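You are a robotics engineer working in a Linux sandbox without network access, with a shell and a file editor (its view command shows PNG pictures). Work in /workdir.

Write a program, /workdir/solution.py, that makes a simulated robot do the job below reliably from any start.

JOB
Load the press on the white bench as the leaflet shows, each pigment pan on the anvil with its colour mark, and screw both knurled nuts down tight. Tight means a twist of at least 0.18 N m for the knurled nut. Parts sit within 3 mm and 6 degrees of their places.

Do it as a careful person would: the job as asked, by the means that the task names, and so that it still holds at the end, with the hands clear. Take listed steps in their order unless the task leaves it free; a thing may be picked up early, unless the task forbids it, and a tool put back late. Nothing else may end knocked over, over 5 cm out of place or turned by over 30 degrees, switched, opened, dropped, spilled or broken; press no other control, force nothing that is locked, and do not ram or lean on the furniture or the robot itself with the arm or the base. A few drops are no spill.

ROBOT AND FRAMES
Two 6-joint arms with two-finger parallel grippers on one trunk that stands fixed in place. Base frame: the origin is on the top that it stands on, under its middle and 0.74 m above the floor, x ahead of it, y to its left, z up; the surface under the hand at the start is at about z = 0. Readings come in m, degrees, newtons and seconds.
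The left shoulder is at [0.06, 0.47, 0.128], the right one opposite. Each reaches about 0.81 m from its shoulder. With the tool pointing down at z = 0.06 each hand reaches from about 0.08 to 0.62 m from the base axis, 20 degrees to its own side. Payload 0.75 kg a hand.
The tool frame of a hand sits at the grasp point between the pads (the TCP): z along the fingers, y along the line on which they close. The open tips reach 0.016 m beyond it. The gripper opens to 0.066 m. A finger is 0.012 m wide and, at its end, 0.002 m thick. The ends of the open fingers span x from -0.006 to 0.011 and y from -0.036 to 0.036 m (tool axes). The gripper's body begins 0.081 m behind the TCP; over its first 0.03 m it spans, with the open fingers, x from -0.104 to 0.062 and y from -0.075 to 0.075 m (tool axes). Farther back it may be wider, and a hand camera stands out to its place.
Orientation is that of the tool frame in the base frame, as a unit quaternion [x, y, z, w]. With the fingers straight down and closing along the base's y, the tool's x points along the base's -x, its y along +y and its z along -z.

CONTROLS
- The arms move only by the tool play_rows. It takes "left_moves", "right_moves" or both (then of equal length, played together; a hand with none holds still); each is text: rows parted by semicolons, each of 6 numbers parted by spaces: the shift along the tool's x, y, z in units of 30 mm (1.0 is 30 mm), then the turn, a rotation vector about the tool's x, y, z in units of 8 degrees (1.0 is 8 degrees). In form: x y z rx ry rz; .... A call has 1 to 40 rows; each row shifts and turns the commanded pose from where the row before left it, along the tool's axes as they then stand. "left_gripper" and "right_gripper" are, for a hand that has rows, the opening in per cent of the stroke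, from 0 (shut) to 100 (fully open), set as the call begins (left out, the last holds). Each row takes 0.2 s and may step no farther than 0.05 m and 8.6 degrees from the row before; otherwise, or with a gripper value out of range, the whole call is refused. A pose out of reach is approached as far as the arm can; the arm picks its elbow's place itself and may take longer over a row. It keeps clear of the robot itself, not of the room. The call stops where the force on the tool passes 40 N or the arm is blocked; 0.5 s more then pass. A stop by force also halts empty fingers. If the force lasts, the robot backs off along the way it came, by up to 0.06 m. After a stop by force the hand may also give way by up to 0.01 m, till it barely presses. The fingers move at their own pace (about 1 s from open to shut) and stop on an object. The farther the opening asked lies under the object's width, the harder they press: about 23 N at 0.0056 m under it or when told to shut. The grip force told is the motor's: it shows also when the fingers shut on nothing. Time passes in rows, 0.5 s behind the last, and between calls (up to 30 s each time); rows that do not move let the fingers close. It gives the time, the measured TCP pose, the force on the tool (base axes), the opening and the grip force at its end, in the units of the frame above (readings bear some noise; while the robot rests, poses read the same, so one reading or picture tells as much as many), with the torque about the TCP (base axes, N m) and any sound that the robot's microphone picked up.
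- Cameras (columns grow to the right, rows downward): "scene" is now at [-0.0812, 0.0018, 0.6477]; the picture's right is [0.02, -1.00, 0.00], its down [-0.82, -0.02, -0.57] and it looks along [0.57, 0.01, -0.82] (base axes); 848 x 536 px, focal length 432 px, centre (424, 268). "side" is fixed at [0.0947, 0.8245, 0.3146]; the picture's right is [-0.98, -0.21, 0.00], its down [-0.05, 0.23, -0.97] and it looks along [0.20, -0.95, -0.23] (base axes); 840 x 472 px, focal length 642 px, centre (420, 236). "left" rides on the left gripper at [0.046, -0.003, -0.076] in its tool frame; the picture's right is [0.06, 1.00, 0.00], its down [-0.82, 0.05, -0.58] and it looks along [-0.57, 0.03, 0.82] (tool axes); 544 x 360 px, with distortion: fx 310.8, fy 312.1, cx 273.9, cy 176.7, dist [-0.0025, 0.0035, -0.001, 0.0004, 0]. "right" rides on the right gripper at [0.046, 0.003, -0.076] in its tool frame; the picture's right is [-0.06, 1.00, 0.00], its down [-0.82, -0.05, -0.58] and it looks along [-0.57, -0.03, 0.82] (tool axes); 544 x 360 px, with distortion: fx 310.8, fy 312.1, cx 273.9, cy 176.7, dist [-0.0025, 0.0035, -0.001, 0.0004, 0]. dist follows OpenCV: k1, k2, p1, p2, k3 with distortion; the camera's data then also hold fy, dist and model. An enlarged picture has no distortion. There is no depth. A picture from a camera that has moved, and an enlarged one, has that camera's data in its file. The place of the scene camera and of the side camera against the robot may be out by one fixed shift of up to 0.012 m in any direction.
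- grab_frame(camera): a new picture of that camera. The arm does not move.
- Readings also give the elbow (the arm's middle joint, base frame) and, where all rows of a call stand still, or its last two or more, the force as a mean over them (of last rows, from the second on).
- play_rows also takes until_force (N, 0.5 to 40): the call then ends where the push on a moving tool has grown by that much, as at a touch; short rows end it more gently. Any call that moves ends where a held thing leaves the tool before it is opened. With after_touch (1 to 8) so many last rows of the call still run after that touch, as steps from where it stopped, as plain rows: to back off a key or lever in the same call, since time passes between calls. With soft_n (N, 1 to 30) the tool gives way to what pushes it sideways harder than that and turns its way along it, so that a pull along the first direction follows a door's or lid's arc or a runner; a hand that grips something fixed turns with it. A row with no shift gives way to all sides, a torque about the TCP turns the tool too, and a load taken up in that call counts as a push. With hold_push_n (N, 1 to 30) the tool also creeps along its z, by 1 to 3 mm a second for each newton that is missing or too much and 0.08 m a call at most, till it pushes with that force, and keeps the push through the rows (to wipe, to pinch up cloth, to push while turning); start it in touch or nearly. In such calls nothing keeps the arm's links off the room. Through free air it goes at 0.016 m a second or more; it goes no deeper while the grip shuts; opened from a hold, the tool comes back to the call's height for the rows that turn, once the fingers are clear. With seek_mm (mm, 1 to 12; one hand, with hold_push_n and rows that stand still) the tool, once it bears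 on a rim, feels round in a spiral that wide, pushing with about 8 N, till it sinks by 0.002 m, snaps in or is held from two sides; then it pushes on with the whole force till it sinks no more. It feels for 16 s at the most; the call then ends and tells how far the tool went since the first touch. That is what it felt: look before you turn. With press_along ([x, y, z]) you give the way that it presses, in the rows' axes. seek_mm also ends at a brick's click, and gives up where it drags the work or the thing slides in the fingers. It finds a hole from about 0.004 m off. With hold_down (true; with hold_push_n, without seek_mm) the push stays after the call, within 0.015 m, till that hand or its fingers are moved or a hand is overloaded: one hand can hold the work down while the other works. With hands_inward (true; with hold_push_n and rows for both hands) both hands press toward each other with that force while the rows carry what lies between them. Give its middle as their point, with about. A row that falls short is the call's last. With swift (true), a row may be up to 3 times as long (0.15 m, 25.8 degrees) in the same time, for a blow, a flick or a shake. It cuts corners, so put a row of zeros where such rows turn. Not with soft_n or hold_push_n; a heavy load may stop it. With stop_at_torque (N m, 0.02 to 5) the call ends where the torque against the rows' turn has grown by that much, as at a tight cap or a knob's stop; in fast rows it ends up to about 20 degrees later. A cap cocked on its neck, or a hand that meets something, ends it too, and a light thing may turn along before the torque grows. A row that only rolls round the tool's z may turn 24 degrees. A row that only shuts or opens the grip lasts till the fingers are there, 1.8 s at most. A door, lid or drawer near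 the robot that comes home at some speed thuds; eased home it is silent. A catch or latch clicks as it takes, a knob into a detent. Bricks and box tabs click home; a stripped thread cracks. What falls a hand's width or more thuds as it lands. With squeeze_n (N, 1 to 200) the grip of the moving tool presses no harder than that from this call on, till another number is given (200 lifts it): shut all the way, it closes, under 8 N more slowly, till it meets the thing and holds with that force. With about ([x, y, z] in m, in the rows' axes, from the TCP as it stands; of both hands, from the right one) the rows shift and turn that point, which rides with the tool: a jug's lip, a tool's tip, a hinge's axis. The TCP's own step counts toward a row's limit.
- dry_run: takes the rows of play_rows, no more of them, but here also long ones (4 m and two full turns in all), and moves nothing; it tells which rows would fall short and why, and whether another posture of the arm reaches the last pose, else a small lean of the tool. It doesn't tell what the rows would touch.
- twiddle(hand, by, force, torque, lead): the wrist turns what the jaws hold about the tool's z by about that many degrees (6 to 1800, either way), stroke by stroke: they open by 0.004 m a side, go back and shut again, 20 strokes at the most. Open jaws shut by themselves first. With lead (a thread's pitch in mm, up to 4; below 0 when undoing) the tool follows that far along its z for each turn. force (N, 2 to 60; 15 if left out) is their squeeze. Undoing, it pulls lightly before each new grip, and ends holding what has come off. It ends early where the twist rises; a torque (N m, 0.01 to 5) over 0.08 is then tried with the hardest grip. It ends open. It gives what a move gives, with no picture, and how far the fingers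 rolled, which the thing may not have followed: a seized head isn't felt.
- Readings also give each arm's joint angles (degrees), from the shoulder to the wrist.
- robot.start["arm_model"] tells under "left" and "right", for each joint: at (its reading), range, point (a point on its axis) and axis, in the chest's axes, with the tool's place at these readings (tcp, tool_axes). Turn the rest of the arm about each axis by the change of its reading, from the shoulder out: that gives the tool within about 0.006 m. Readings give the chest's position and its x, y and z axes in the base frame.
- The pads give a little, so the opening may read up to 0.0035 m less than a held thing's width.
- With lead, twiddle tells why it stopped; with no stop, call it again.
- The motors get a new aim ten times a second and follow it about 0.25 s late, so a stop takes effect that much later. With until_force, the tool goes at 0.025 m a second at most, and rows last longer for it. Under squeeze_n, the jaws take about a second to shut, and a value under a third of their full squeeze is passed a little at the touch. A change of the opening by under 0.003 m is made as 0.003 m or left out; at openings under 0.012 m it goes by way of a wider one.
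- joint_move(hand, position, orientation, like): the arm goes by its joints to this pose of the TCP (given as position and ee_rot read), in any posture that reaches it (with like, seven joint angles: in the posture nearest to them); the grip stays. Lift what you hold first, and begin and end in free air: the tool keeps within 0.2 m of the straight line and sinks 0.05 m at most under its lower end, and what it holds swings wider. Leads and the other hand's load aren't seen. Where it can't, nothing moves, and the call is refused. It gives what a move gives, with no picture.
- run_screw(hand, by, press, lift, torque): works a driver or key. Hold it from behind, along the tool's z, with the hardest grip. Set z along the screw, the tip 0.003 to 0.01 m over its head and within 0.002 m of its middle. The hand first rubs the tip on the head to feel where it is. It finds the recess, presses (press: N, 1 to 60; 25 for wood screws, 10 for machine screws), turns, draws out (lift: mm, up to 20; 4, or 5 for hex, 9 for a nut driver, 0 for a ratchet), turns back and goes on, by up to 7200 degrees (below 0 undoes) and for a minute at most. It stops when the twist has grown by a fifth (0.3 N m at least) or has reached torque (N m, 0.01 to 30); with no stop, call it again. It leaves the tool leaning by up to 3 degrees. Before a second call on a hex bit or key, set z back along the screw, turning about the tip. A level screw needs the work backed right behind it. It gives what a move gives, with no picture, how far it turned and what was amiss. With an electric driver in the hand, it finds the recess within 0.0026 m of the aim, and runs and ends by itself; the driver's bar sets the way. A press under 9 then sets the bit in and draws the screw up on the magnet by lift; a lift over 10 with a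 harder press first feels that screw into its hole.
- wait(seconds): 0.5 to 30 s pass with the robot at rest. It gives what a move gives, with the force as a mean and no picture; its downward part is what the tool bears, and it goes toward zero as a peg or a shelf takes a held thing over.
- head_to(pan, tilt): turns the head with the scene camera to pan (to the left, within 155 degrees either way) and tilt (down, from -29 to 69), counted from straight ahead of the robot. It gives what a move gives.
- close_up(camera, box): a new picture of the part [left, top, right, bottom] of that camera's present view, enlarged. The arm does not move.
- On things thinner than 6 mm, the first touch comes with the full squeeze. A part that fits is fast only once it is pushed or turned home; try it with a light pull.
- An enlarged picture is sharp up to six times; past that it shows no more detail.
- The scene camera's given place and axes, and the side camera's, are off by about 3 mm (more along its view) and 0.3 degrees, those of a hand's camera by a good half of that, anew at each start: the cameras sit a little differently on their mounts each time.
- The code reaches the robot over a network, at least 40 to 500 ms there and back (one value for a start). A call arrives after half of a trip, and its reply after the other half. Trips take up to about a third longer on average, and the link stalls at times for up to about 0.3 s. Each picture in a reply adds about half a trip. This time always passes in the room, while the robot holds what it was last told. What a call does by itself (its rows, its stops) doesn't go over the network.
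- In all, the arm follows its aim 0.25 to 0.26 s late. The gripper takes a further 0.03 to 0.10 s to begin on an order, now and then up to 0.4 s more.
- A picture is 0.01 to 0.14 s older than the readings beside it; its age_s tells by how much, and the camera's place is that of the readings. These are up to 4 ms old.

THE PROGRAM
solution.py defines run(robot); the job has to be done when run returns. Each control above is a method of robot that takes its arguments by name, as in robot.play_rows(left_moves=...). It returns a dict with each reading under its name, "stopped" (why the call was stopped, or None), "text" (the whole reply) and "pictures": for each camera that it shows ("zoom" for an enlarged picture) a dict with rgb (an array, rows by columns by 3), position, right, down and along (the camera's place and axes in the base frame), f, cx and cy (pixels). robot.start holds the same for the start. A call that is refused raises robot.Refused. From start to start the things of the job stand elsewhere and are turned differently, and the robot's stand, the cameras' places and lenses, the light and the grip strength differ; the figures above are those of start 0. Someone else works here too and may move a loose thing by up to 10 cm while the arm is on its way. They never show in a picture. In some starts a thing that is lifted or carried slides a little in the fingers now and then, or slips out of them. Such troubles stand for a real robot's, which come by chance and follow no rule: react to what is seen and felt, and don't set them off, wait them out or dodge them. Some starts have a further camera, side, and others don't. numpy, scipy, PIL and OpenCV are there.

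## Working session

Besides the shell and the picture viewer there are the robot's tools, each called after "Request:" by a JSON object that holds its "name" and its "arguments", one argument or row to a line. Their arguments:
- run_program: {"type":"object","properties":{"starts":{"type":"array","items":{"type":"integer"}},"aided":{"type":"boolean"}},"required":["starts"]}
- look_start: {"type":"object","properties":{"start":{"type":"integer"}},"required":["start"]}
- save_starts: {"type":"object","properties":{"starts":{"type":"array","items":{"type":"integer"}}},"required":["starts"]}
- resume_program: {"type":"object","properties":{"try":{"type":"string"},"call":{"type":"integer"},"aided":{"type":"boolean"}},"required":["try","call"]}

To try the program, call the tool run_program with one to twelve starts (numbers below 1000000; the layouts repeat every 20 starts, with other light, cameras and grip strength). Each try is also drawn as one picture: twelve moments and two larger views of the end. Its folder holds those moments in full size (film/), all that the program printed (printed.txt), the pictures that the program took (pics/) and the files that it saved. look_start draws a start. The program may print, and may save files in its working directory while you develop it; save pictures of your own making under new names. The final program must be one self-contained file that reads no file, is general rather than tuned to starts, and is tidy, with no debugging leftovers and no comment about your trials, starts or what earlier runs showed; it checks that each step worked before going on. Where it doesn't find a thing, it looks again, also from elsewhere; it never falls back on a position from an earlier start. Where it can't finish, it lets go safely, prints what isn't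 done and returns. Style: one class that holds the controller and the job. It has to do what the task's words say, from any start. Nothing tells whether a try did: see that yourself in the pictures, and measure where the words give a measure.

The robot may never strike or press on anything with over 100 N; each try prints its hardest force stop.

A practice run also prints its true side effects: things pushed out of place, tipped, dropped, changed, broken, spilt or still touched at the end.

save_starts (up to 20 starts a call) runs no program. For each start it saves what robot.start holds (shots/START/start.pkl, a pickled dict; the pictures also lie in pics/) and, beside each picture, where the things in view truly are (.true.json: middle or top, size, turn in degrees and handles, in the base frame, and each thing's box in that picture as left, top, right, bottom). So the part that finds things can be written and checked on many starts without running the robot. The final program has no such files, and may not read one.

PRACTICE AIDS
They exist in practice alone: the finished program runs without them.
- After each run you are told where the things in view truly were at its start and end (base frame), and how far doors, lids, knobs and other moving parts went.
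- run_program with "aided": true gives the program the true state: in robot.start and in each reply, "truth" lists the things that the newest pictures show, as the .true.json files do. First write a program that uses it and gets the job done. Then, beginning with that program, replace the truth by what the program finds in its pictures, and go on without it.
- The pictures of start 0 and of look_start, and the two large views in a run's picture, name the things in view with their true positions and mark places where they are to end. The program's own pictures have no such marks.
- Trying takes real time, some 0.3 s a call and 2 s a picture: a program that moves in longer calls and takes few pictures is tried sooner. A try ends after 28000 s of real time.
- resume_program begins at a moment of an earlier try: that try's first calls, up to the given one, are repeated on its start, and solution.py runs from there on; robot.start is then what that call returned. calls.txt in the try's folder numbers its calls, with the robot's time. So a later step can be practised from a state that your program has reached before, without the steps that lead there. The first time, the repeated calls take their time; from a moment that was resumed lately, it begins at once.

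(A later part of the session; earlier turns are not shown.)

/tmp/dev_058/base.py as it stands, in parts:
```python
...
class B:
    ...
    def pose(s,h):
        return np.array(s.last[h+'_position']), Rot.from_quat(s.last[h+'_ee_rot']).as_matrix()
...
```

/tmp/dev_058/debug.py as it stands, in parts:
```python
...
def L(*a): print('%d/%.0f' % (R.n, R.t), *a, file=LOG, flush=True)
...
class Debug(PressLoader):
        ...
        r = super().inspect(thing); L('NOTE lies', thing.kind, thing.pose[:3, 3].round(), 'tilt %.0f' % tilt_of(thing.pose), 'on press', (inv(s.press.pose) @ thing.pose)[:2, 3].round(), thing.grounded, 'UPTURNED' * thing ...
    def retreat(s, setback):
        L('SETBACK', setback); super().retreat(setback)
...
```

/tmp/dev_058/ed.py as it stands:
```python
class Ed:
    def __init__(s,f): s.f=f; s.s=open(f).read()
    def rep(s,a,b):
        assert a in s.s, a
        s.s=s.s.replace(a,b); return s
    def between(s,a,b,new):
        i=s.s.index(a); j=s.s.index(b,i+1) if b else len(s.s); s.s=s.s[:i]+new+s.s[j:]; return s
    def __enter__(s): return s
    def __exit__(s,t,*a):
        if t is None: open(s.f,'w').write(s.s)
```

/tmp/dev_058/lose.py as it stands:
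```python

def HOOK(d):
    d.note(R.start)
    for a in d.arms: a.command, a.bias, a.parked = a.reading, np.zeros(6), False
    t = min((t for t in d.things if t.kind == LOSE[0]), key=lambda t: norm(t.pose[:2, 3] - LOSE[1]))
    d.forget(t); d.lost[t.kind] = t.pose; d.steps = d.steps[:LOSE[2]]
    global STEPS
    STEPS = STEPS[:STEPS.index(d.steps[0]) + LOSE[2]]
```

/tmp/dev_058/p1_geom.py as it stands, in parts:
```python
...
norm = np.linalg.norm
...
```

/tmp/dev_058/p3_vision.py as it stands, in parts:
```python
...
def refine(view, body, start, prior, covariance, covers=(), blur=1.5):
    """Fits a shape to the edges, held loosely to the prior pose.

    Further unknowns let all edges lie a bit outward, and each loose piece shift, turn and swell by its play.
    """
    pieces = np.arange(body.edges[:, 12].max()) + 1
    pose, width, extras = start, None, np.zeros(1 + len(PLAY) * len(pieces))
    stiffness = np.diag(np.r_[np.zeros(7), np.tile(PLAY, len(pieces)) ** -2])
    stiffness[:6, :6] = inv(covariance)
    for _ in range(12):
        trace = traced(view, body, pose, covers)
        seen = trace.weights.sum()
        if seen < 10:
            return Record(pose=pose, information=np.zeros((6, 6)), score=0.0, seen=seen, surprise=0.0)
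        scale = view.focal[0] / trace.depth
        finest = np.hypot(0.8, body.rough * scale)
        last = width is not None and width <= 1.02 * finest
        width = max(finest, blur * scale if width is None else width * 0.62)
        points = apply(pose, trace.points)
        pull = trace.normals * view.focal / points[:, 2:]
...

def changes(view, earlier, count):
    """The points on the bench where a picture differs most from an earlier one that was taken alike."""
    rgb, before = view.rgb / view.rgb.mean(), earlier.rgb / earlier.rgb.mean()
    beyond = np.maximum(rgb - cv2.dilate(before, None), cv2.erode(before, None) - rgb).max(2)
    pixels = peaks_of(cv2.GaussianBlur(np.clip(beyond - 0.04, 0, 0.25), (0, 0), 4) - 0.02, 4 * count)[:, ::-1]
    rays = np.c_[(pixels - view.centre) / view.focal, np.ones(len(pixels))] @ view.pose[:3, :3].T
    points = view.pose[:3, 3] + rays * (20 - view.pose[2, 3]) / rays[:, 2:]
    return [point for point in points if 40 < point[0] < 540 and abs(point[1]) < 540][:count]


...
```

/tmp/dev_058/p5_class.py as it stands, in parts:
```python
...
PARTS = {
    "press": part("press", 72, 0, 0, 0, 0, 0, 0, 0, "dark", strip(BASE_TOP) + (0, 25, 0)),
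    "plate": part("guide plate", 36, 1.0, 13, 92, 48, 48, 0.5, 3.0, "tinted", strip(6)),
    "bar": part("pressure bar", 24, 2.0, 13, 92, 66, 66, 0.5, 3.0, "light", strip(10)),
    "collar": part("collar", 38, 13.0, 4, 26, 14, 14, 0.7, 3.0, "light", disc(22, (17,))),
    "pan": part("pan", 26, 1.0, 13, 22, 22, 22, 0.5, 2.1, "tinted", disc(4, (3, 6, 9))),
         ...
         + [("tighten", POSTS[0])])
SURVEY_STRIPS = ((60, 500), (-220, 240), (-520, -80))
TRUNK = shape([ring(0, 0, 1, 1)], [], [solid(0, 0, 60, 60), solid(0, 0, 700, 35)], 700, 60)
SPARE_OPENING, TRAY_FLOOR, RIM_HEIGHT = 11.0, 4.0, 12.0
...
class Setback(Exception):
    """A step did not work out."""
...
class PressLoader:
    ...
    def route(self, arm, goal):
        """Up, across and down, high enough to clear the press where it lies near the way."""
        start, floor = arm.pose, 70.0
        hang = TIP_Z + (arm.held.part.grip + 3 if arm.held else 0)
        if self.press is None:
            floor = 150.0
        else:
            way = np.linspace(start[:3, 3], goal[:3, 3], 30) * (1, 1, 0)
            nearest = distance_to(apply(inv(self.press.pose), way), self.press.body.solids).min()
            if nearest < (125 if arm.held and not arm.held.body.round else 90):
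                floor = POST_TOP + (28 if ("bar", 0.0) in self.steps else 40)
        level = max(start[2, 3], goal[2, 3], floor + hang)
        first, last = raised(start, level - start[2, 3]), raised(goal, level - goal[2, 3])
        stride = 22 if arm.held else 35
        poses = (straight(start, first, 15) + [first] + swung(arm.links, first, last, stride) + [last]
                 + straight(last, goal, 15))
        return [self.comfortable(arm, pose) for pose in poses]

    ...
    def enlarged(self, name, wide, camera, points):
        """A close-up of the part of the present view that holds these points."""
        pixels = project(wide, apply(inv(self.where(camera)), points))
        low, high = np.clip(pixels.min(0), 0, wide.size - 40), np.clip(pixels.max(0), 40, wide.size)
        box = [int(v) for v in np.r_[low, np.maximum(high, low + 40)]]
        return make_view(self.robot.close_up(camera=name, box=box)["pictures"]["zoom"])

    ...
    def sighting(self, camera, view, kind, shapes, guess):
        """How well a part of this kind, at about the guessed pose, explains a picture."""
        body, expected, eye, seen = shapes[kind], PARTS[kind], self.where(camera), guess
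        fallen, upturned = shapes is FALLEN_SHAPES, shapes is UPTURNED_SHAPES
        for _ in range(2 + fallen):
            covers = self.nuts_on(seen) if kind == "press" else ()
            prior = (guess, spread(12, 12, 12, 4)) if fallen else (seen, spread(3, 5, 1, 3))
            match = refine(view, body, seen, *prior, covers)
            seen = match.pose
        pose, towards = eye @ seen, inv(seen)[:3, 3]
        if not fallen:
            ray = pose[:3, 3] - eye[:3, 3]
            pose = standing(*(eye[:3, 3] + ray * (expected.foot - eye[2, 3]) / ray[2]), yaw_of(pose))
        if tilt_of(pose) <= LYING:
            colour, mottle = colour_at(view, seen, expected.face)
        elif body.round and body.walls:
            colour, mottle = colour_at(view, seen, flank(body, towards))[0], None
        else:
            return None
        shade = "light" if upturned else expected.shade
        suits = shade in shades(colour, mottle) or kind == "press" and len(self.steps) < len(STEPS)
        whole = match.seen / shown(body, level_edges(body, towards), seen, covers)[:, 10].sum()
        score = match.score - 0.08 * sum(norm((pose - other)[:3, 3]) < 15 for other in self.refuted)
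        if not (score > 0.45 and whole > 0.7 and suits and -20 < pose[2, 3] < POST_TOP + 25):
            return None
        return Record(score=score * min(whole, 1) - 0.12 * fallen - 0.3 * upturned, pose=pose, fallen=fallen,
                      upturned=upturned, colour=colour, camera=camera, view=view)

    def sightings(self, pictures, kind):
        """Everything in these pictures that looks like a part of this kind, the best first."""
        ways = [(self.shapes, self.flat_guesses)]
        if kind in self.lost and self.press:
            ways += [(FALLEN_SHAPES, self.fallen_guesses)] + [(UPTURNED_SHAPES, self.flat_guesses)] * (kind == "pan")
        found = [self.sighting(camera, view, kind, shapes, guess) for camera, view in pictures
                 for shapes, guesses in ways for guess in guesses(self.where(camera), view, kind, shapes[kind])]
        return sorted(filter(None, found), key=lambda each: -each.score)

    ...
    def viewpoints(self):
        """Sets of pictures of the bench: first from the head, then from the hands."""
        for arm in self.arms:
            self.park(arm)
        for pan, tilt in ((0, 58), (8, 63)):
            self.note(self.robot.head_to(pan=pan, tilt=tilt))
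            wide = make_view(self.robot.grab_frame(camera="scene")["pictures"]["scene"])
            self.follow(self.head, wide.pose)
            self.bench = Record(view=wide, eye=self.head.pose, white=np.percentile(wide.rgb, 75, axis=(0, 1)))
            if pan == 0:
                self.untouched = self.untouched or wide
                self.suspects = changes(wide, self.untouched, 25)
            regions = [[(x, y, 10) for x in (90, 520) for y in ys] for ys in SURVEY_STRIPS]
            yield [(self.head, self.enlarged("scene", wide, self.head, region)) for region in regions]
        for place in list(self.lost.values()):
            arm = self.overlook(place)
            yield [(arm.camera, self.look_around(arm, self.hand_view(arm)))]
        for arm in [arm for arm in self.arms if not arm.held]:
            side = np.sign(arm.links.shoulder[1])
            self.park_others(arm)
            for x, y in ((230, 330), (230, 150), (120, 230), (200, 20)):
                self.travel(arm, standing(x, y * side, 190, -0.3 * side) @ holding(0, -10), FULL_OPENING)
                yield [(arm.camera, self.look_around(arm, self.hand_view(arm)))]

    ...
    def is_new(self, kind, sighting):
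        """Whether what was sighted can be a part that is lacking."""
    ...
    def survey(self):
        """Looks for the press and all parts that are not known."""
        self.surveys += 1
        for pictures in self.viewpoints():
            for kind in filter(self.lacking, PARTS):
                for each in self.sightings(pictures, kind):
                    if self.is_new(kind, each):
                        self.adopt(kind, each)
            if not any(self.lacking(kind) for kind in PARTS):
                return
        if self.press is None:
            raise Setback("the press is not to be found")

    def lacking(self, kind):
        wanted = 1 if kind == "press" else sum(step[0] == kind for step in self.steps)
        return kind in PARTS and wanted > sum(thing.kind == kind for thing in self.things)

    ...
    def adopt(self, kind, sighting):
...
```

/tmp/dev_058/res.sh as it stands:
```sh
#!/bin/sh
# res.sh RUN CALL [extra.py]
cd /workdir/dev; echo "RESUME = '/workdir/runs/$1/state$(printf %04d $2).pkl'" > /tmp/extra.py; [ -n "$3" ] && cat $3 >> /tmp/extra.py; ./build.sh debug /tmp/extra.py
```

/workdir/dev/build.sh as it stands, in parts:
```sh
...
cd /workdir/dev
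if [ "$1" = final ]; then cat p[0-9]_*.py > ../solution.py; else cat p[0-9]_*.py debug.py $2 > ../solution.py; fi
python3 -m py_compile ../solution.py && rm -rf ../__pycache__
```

View /tmp/m.png

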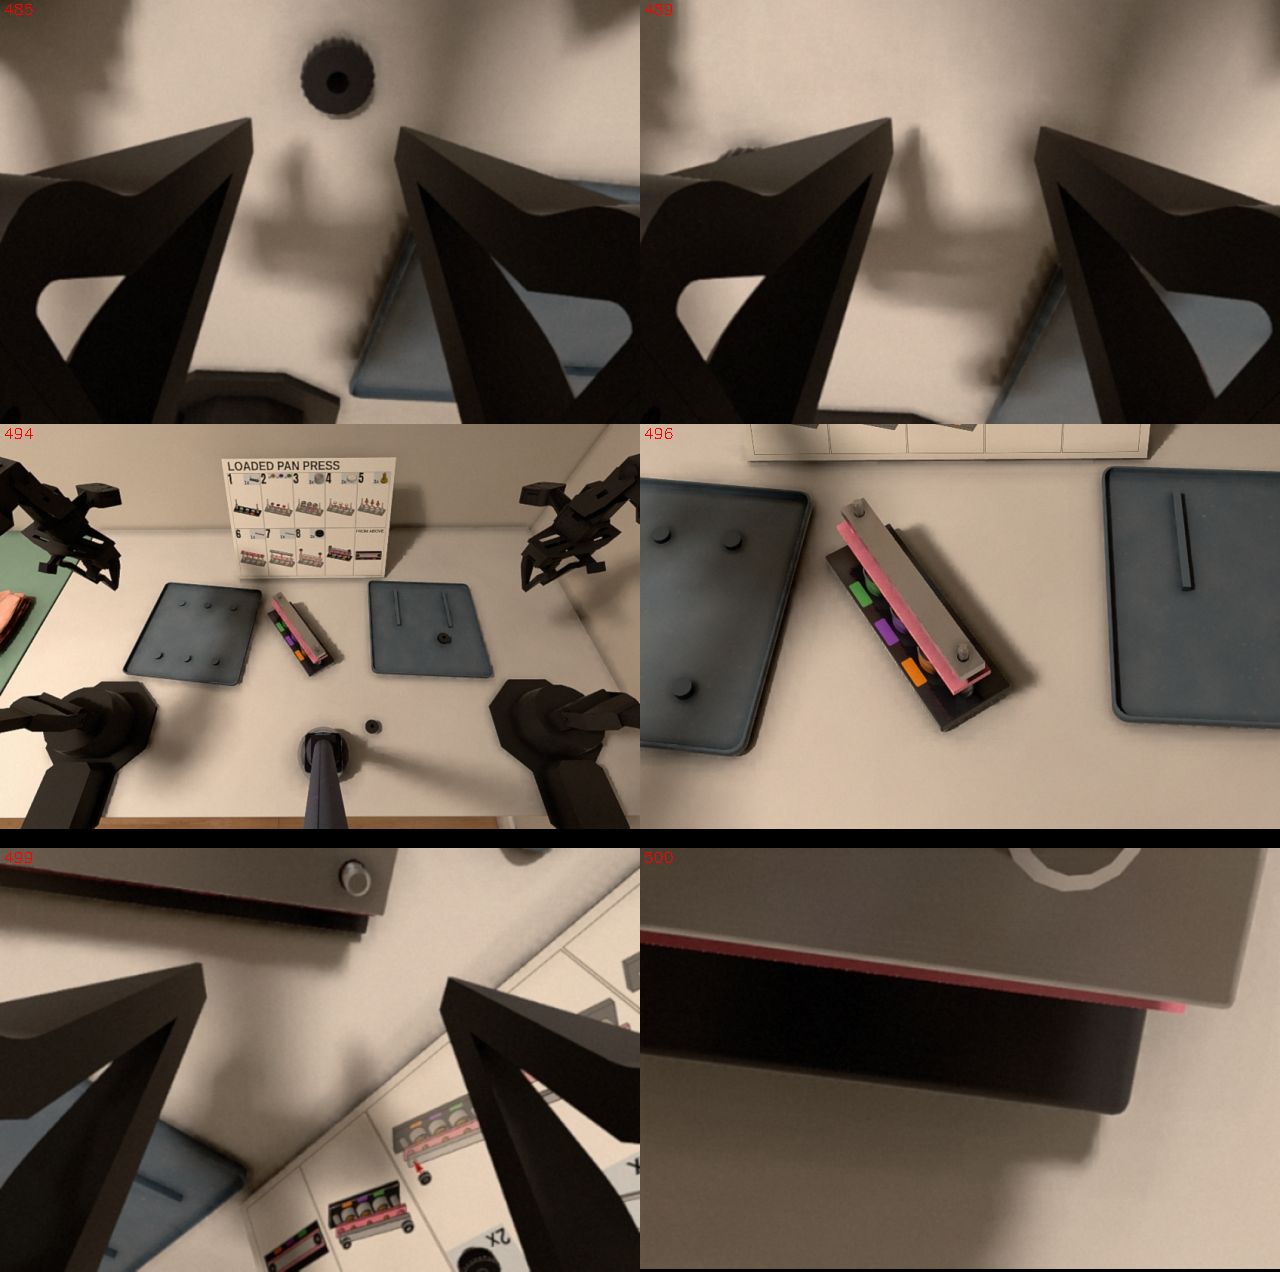

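```bash
cd /workdir/dev; python3 - <<'E'
from ed import Ed
with Ed('p5_class.py') as e:
    e.rep('''SURVEY_STRIPS = ((60, 500), (-220, 240), (-520, -80))
''', '''# Patches of the bench, as ranges of x and y: where things are laid out, and where else they may get to.
PATCHES = [((90, 520), ys) for ys in ((60, 500), (-220, 240), (-520, -80))]
OUTSKIRTS = [((-120, 150), (0, 380)), ((-120, 150), (-380, 0)), ((150, 560), (-750, -400)), ((150, 560), (380, 700))]
''')
    e.rep('''            regions = [[(x, y, 10) for x in (90, 520) for y in ys] for ys in SURVEY_STRIPS]
            yield [(self.head, self.enlarged("scene", wide, self.head, region)) for region in regions]
''', '''            for patches in (PATCHES, OUTSKIRTS) if self.lost else (PATCHES,):
                yield [(self.head, self.enlarged("scene", wide, self.head, list(product(*patch, [10]))))
                       for patch in patches]
''')
    e.between('''        """Looks for the press and all parts that are not known."""''', '''        if self.press is None:
            raise Setback("the press is not''', '''        """Looks for the press and all parts that are not known; faint likenesses count only on a second round."""
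        self.surveys += 1
        for least in (0.42, 0):
            for pictures in self.viewpoints():
                for kind in filter(self.lacking, PARTS):
                    for each in self.sightings(pictures, kind):
                        if each.score > least and self.is_new(kind, each):
                            self.adopt(kind, each)
                if not any(self.lacking(kind) for kind in PARTS):
                    return
''')
    e.rep("for _ in range(12):\n            try:\n                self.advance", "for _ in range(16):\n            try:\n                self.advance")
with Ed('p3_vision.py') as e:
    e.rep("if 40 < point[0] < 540 and abs(point[1]) < 540]", "if -120 < point[0] < 560 and abs(point[1]) < 700]")
with Ed('debug.py') as e:
    e.rep("    def retreat(s, setback):", "    def adopt(s, kind, x):\n        if s.surveys > 1: L('NOTE adopt', kind, '%.2f' % x.score, 'fallen' * x.fallen)\n        super().adopt(kind, x)\n    def retreat(s, setback):")
E
grep -h "STEP nut" ../runs/058_start63/log.txt; cat t15.py
```

```text
459/893 STEP nut -86.0
# offline sighting regression
from rp import *
from multiprocessing import Pool
C=[('037_start35',630,'nut',(303,-266)),('037_start38',454,'nut',(210,-335)),('037_start28',172,'collar',(268,271)),('037_start28',183,'collar',(268,271)),
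   ('033_start2',157,'collar',(248,185)),('034_start2',553,'plunger',(228,-126)),('036_start21',355,'tile',(135,0)),('036_start21',375,'tile',(126,22)),('036_start21',92,'pan',(218,116)),('037_start35',235,'tile',(420,325)),('037_start27',761,'nut',(268,-225)),('037_start34',111,'collar',(267,280))]
def one(c):
    run,n,kind,xy=c; run='../runs/'+run; cv2.setNumThreads(1)
    P=pictures(run)
    while 'scene' not in P.get(n,''): n-=1
    st=pickle.load(open(max(f for f in glob.glob(run+'/state*.pkl') if int(f[-8:-4])<n),'rb'))
    s=PressLoader.__new__(PressLoader); s.__dict__.update(st); s.shapes=dict(SHAPES); s.refuted=[]
    for t in s.things: t.body=SHAPES[t.kind]
    s.things=[t for t in s.things if not (t.kind==kind and norm(t.pose[:2,3]-xy)<15)]
    s.lost={kind:standing(0,0,100,0)}
    P0=pictures(run.replace('034_','033_')); first=min(k for k in P0 if 'scene' in P0[k]); s.suspects=changes(make_view(load(P[n])),make_view(load(P0[first])),25)
    D=[]
    if len(sys.argv)>1: PressLoader.sighting.__globals__['DIAG']=lambda l: norm(apply(l['pose'],(0,0,SHAPES[kind].height/2))[:2]-xy)<25 and print('   %.2f whole %.2f'%(l['score'],l['whole']),l['fallen'],l['suits'],l['colour'].round(2).tolist(),l['pose'][:3,3].round(),'t%.0f'%tilt_of(l['pose']))
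    near=min(norm(p[:2]-xy) for p in s.suspects+[np.ones(3)*999])
    F=[f for f in s.sightings([(s.head,make_view(load(P[n+k]))) for k in (1,2,3)],kind) if not s.is_known(kind,f)]
    mid=lambda f:apply(f.pose,(0,0,SHAPES[kind].height/2))[:2]
    fmt=lambda f:'%.2f%s%s t%.0f'%(f.score,'F' if f.fallen else '',f.pose[:3,3].round().astype(int).tolist(),tilt_of(f.pose))
    return '%s %d %s susp%.0f TRUE %s | FALSE %s'%(run[8:],n,kind,near,'; '.join([fmt(f) for f in F if norm(mid(f)-xy)<22][:2]),'; '.join([fmt(f) for f in F if norm(mid(f)-xy)>=22][:2]))
if __name__=='__main__':
    for l in Pool(2).imap(one,[C[int(a)] for a in sys.argv[1:]] or C): print(l)
```

```bash
cd /workdir/dev; sed -i "s/if not s.is_known(kind,f)/if s.is_new(kind,f)/; s/s.refuted=\[\]/s.refuted=[]; s.lacking=lambda k:True/; s/for t in s.things: t.body=SHAPES\[t.kind\]/for t in s.things: t.body=SHAPES[t.kind]; t.__dict__.setdefault('anvil',None)/; s/('037_start34',111,'collar',(267,280))\]/('037_start34',111,'collar',(267,280)),('058_start63',494,'nut',(57,-104)),('058_start67',96,'pan',(305,316))]/" t15.py; time python3 t15.py 2>&1 | cut -c1-190
```

```text
037_start35 630 nut susp61 TRUE 0.77[303, -266, 4] t0; 0.76[303, -266, 4] t0 | FALSE 0.52F[231, 122, 79] t79; 0.50F[228, 121, 84] t79
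037_start38 454 nut susp17 TRUE 0.79[210, -335, 4] t0; 0.66F[210, -336, 3] t1 | FALSE 0.54F[474, 650, 0] t103; 0.53F[227, -73, 12] t103
037_start28 172 collar susp5 TRUE 0.53F[249, 254, 24] t89; 0.53F[249, 253, 25] t89 | FALSE 
037_start28 183 collar susp5 TRUE 0.52F[250, 254, 23] t88; 0.52F[266, 269, 24] t92 | FALSE 
033_start2 154 collar susp2 TRUE 0.60F[244, 186, 23] t90; 0.58F[243, 185, 26] t90 | FALSE 0.35F[459, 605, 36] t107; 0.34F[473, 620, 20] t107
034_start2 553 plunger susp19 TRUE 0.61F[225, -125, 16] t109; 0.60F[225, -125, 15] t109 | FALSE 0.81[216, -349, 4] t0
036_start21 355 tile susp17 TRUE 0.70[125, -2, 10] t0; 0.63F[132, -3, -7] t18 | FALSE 0.48[189, 218, 10] t0; 0.46[500, -631, 10] t0
036_start21 375 tile susp13 TRUE 0.66[119, 21, 10] t0; 0.63F[125, 22, -2] t8 | FALSE 0.48[189, 218, 10] t0; 0.37F[509, 639, -11] t22
036_start21 92 pan susp9 TRUE 0.92[216, 115, 13] t0; 0.92[216, 115, 13] t0 | FALSE 
037_start35 235 tile susp80 TRUE 0.85[420, 325, 10] t0 | FALSE 
037_start27 761 nut susp46 TRUE 0.76[269, -225, 4] t0; 0.75[268, -226, 4] t0 | FALSE 0.58F[463, 624, 13] t106; 0.46F[439, 562, 16] t101
037_start34 111 collar susp10 TRUE 0.73[267, 280, 4] t0; 0.72[267, 280, 4] t0 | FALSE 0.43F[276, 287, 9] t109; 0.34F[308, 52, 67] t105
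058_start63 494 nut susp6 TRUE  | FALSE 0.47F[371, 60, 18] t105; 0.46F[374, 60, 15] t105
058_start67 96 pan susp8 TRUE  | FALSE 
real	1m4.525s
user	2m3.962s
sys	0m1.322s
```

```bash
cd /workdir/dev; python3 - <<'E'
from ed import Ed
with Ed('p5_class.py') as e:
    e.between('''# Patches of the bench''', '''TRUNK =''', '''# Patches of the bench, as ranges of x and y: where the things are laid out, and beside the trunk.
PATCHES = [((90, 520), ys) for ys in ((60, 500), (-220, 240), (-520, -80))]
NEAR_PATCHES = [((-120, 150), ys) for ys in ((0, 380), (-380, 0))]
''')
    e.rep("(PATCHES, OUTSKIRTS) if self.lost", "(PATCHES, NEAR_PATCHES) if self.lost")
    e.rep("faint likenesses count only on a second round", "faint likenesses count only on later rounds")
    e.rep("for least in (0.42, 0):", "for least in (0.6, 0.42, -np.inf) if self.lost else (0, 0):")
    e.between('''        score = match.score - 0.08 * sum(''', '''    def sightings(''', '''        if not (match.score > 0.45 and whole > 0.7 and suits and is_on_bench(pose[:3, 3])):
            return None
        doubts = fallen + upturned + sum(norm((pose - other)[:3, 3]) < 15 for other in self.refuted)
        return Record(score=match.score * min(whole, 1) - 0.12 * doubts, pose=pose, fallen=fallen, upturned=upturned,
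                      colour=colour, camera=camera, view=view)

''')
with Ed('p3_vision.py') as e:
    e.rep("    return [point for point in points if -120 < point[0] < 560 and abs(point[1]) < 700][:count]\n", "    return list(filter(is_on_bench, points))[:count]\n")
    e.rep('''def changes(view, earlier, count):''', '''def is_on_bench(point):
    return -120 < point[0] < 560 and abs(point[1]) < 590 - 0.3 * max(point[0] - 380, 0) and -20 < point[2] < 120


def changes(view, earlier, count):''')
E
python3 t15.py 2>&1 | cut -c1-190 | sed -n '1,2p;5p;7,8p;11,13p'; (echo "LOSE=('nut',(273,-221),1)"; cat lose.py) > /tmp/x.py; sh res.sh 058_start63 459 /tmp/x.py
```

```text
037_start35 630 nut susp61 TRUE 0.77[303, -266, 4] t0; 0.76[303, -266, 4] t0 | FALSE 0.52F[231, 122, 79] t79; 0.50F[228, 121, 84] t79
037_start38 454 nut susp17 TRUE 0.79[210, -335, 4] t0; 0.66F[210, -336, 3] t1 | FALSE 0.53F[227, -73, 12] t103; 0.45F[334, -102, -6] t106
033_start2 154 collar susp2 TRUE 0.60F[244, 186, 23] t90; 0.58F[243, 185, 26] t90 | FALSE 
036_start21 355 tile susp17 TRUE 0.70[125, -2, 10] t0; 0.63F[132, -3, -7] t18 | FALSE 0.48[189, 218, 10] t0; 0.34F[208, 154, -17] t26
036_start21 375 tile susp13 TRUE 0.66[119, 21, 10] t0; 0.63F[125, 22, -2] t8 | FALSE 0.48[189, 218, 10] t0; 0.36F[199, 229, -20] t26
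037_start27 761 nut susp46 TRUE 0.76[269, -225, 4] t0; 0.75[268, -226, 4] t0 | FALSE 0.50F[456, 233, -6] t108; 0.49F[441, 232, -5] t107
037_start34 111 collar susp10 TRUE 0.73[267, 280, 4] t0; 0.72[267, 280, 4] t0 | FALSE 0.43F[276, 287, 9] t109; 0.34F[308, 52, 67] t105
058_start63 494 nut susp6 TRUE  | FALSE 0.47F[371, 60, 18] t105; 0.46F[374, 60, 15] t105
```

Request:
{"name": "resume_program", "arguments": {
  "try": "runs/058_start63",
  "call": 491
}}

```text
start 63: the program ran to its end; ended at 1105 s after 68 calls; force stops 0; side effects: none; picture: runs/059_start63/film.png
truly, at the start (base frame, m): three pan press middle [0.279, 0.058, 0.046], turned -147.0 degrees; pan of loose green pigment middle [0.212, 0.257, 0.015], turned -97.0 degrees; die collar middle [0.308, 0.391, 0.015], turned -97.0 degrees; pressing tile middle [0.387, 0.382, 0.014], turned -97.0 degrees; brass plunger middle [0.221, -0.198, 0.021], turned -93.0 degrees; pan of loose purple pigment middle [0.228, 0.4, 0.015], turned -97.0 degrees; die collar middle [0.299, 0.32, 0.015], turned -97.0 degrees; pressing tile middle [0.379, 0.31, 0.014], turned -97.0 degrees; brass plunger middle [0.218, -0.258, 0.021], turned -93.0 degrees; pan of loose orange pigment middle [0.22, 0.329, 0.015], turned -97.0 degrees; die collar middle [0.291, 0.248, 0.015], turned -97.0 degrees; pressing tile middle [0.371, 0.239, 0.014], turned -97.0 degrees; brass plunger middle [0.215, -0.318, 0.021], turned -93.0 degrees; guide plate middle [0.335, -0.264, 0.022], turned -93.0 degrees; pressure bar middle [0.403, -0.268, 0.018], turned -93.0 degrees; knurled nut middle [0.273, -0.221, 0.012], turned -93.0 degrees
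truly, at the end (base frame, m): three pan press middle [0.279, 0.058, 0.046], turned -147.0 degrees; pan of loose green pigment middle [0.319, 0.084, 0.024], turned -19.0 degrees; die collar middle [0.239, 0.032, 0.025], turned 133.0 degrees; pressing tile middle [0.238, 0.033, 0.029], turned 132.0 degrees; brass plunger middle [0.319, 0.085, 0.049], turned -90.0 degrees; pan of loose purple pigment middle [0.279, 0.057, 0.024], turned 163.0 degrees; die collar middle [0.279, 0.058, 0.025], turned 177.0 degrees; pressing tile middle [0.279, 0.058, 0.029], turned -121.0 degrees; brass plunger middle [0.28, 0.058, 0.049], turned -90.0 degrees; pan of loose orange pigment middle [0.238, 0.032, 0.024], turned 162.0 degrees; die collar middle [0.319, 0.084, 0.025], turned 12.0 degrees; pressing tile middle [0.319, 0.085, 0.029], turned -15.0 degrees; brass plunger middle [0.24, 0.033, 0.049], turned -90.0 degrees; guide plate middle [0.28, 0.059, 0.057], turned -147.0 degrees; pressure bar middle [0.279, 0.058, 0.071], turned -147.0 degrees; knurled nut middle [0.057, -0.104, 0.008], turned -66.0 degrees
The press is loaded and both nuts are tight.
```

```bash
cd /workdir/dev; grep "NOTE\|SETB\|SEATED\|PLAN\|SURV\|!!" ../runs/059_start63/log.txt | cut -c1-200; tail -5 ../runs/059_start63/printed.txt
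```

```text
459/0 PLAN nut -86.0 right cost 0.1 lean 0 rest [130. -75.] 0.9s
484/1010 PLAN nut -86.0 left cost 0.7 lean 8 rest None 0.1s
489/1031 SETBACK the left hand is held up
490/1033 PLAN nut -86.0 left cost 0.7 lean 0 rest None 0.1s
526/1099 SEATED nut True [-0.2 -0.3 -0.4] tilt 0.6
The press is loaded and both nuts are tight.
```

```bash
cd /workdir; ls dev | head -80; ls runs | tail -20; wc -l dev/p*.py; cat dev/only.py; cat dev/res.sh; cat dev/build.sh
```

```text
an1.py
an2.py
an3.py
an4.py
an5.py
base.py
build.sh
cal.py
debug.py
dr.py
drop.py
dv.py
e1.py
e2.py
e3.py
e4.py
e5.py
e6.py
ed.py
errs.py
flip.py
flip2.py
g1.py
g2.py
g3.py
kin.py
lose.py
mont.py
offline.py
only.py
p1_geom.py
p2_shapes.py
p3_vision.py
p4_hand.py
p5_class.py
p9_run.py
plot.py
res.sh
rp.py
sm.py
t1.py
t10.py
t11.py
t12.py
t13.py
t14.py
t15.py
t16.py
t17.py
t18.py
t19.py
t2.py
t20.py
t21.py
t22.py
t23.py
t3.py
t4.py
t5.py
t6.py
t7.py
t8.py
t9.py
truth.py
vis0.py
051_start41
052_start41
053_start41
054_start41
055_start41
056_start41
057_start41
058_start56
058_start57
058_start58
058_start59
058_start60
058_start61
058_start62
058_start63
058_start64
058_start65
058_start66
058_start67
059_start63
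    93 dev/p1_geom.py
   221 dev/p2_shapes.py
   312 dev/p3_vision.py
   141 dev/p4_hand.py
  1236 dev/p5_class.py
     4 dev/p9_run.py
    16 dev/plot.py
  2023 total

# ONLY=(kind,(x,y)): resume after a slip, do one step with the part near (x,y) alone
def HOOK(d):
    global STEPS
    d.note(R.start)
    for a in d.arms: a.command, a.bias, a.parked = a.reading, np.zeros(6), False
    d.things = [t for t in d.things if t.kind != ONLY[0]]; d.lost[ONLY[0]] = standing(*ONLY[1], 100)
    d.steps = d.steps[:1]; STEPS = STEPS[:STEPS.index(d.steps[0]) + 1]
Debug.is_new = lambda s, k, x: PressLoader.is_new(s, k, x) and (k != ONLY[0] or norm(x.pose[:2, 3] - ONLY[1]) < 80)
#!/bin/sh
# res.sh RUN CALL [extra.py]
cd /workdir/dev; echo "RESUME = '/workdir/runs/$1/state$(printf %04d $2).pkl'" > /tmp/extra.py; [ -n "$3" ] && cat $3 >> /tmp/extra.py; ./build.sh debug /tmp/extra.py
#!/bin/sh
# build.sh final | debug [extra.py]
cd /workdir/dev
if [ "$1" = final ]; then cat p[0-9]_*.py > ../solution.py; else cat p[0-9]_*.py debug.py $2 > ../solution.py; fi
python3 -m py_compile ../solution.py && rm -rf ../__pycache__
```

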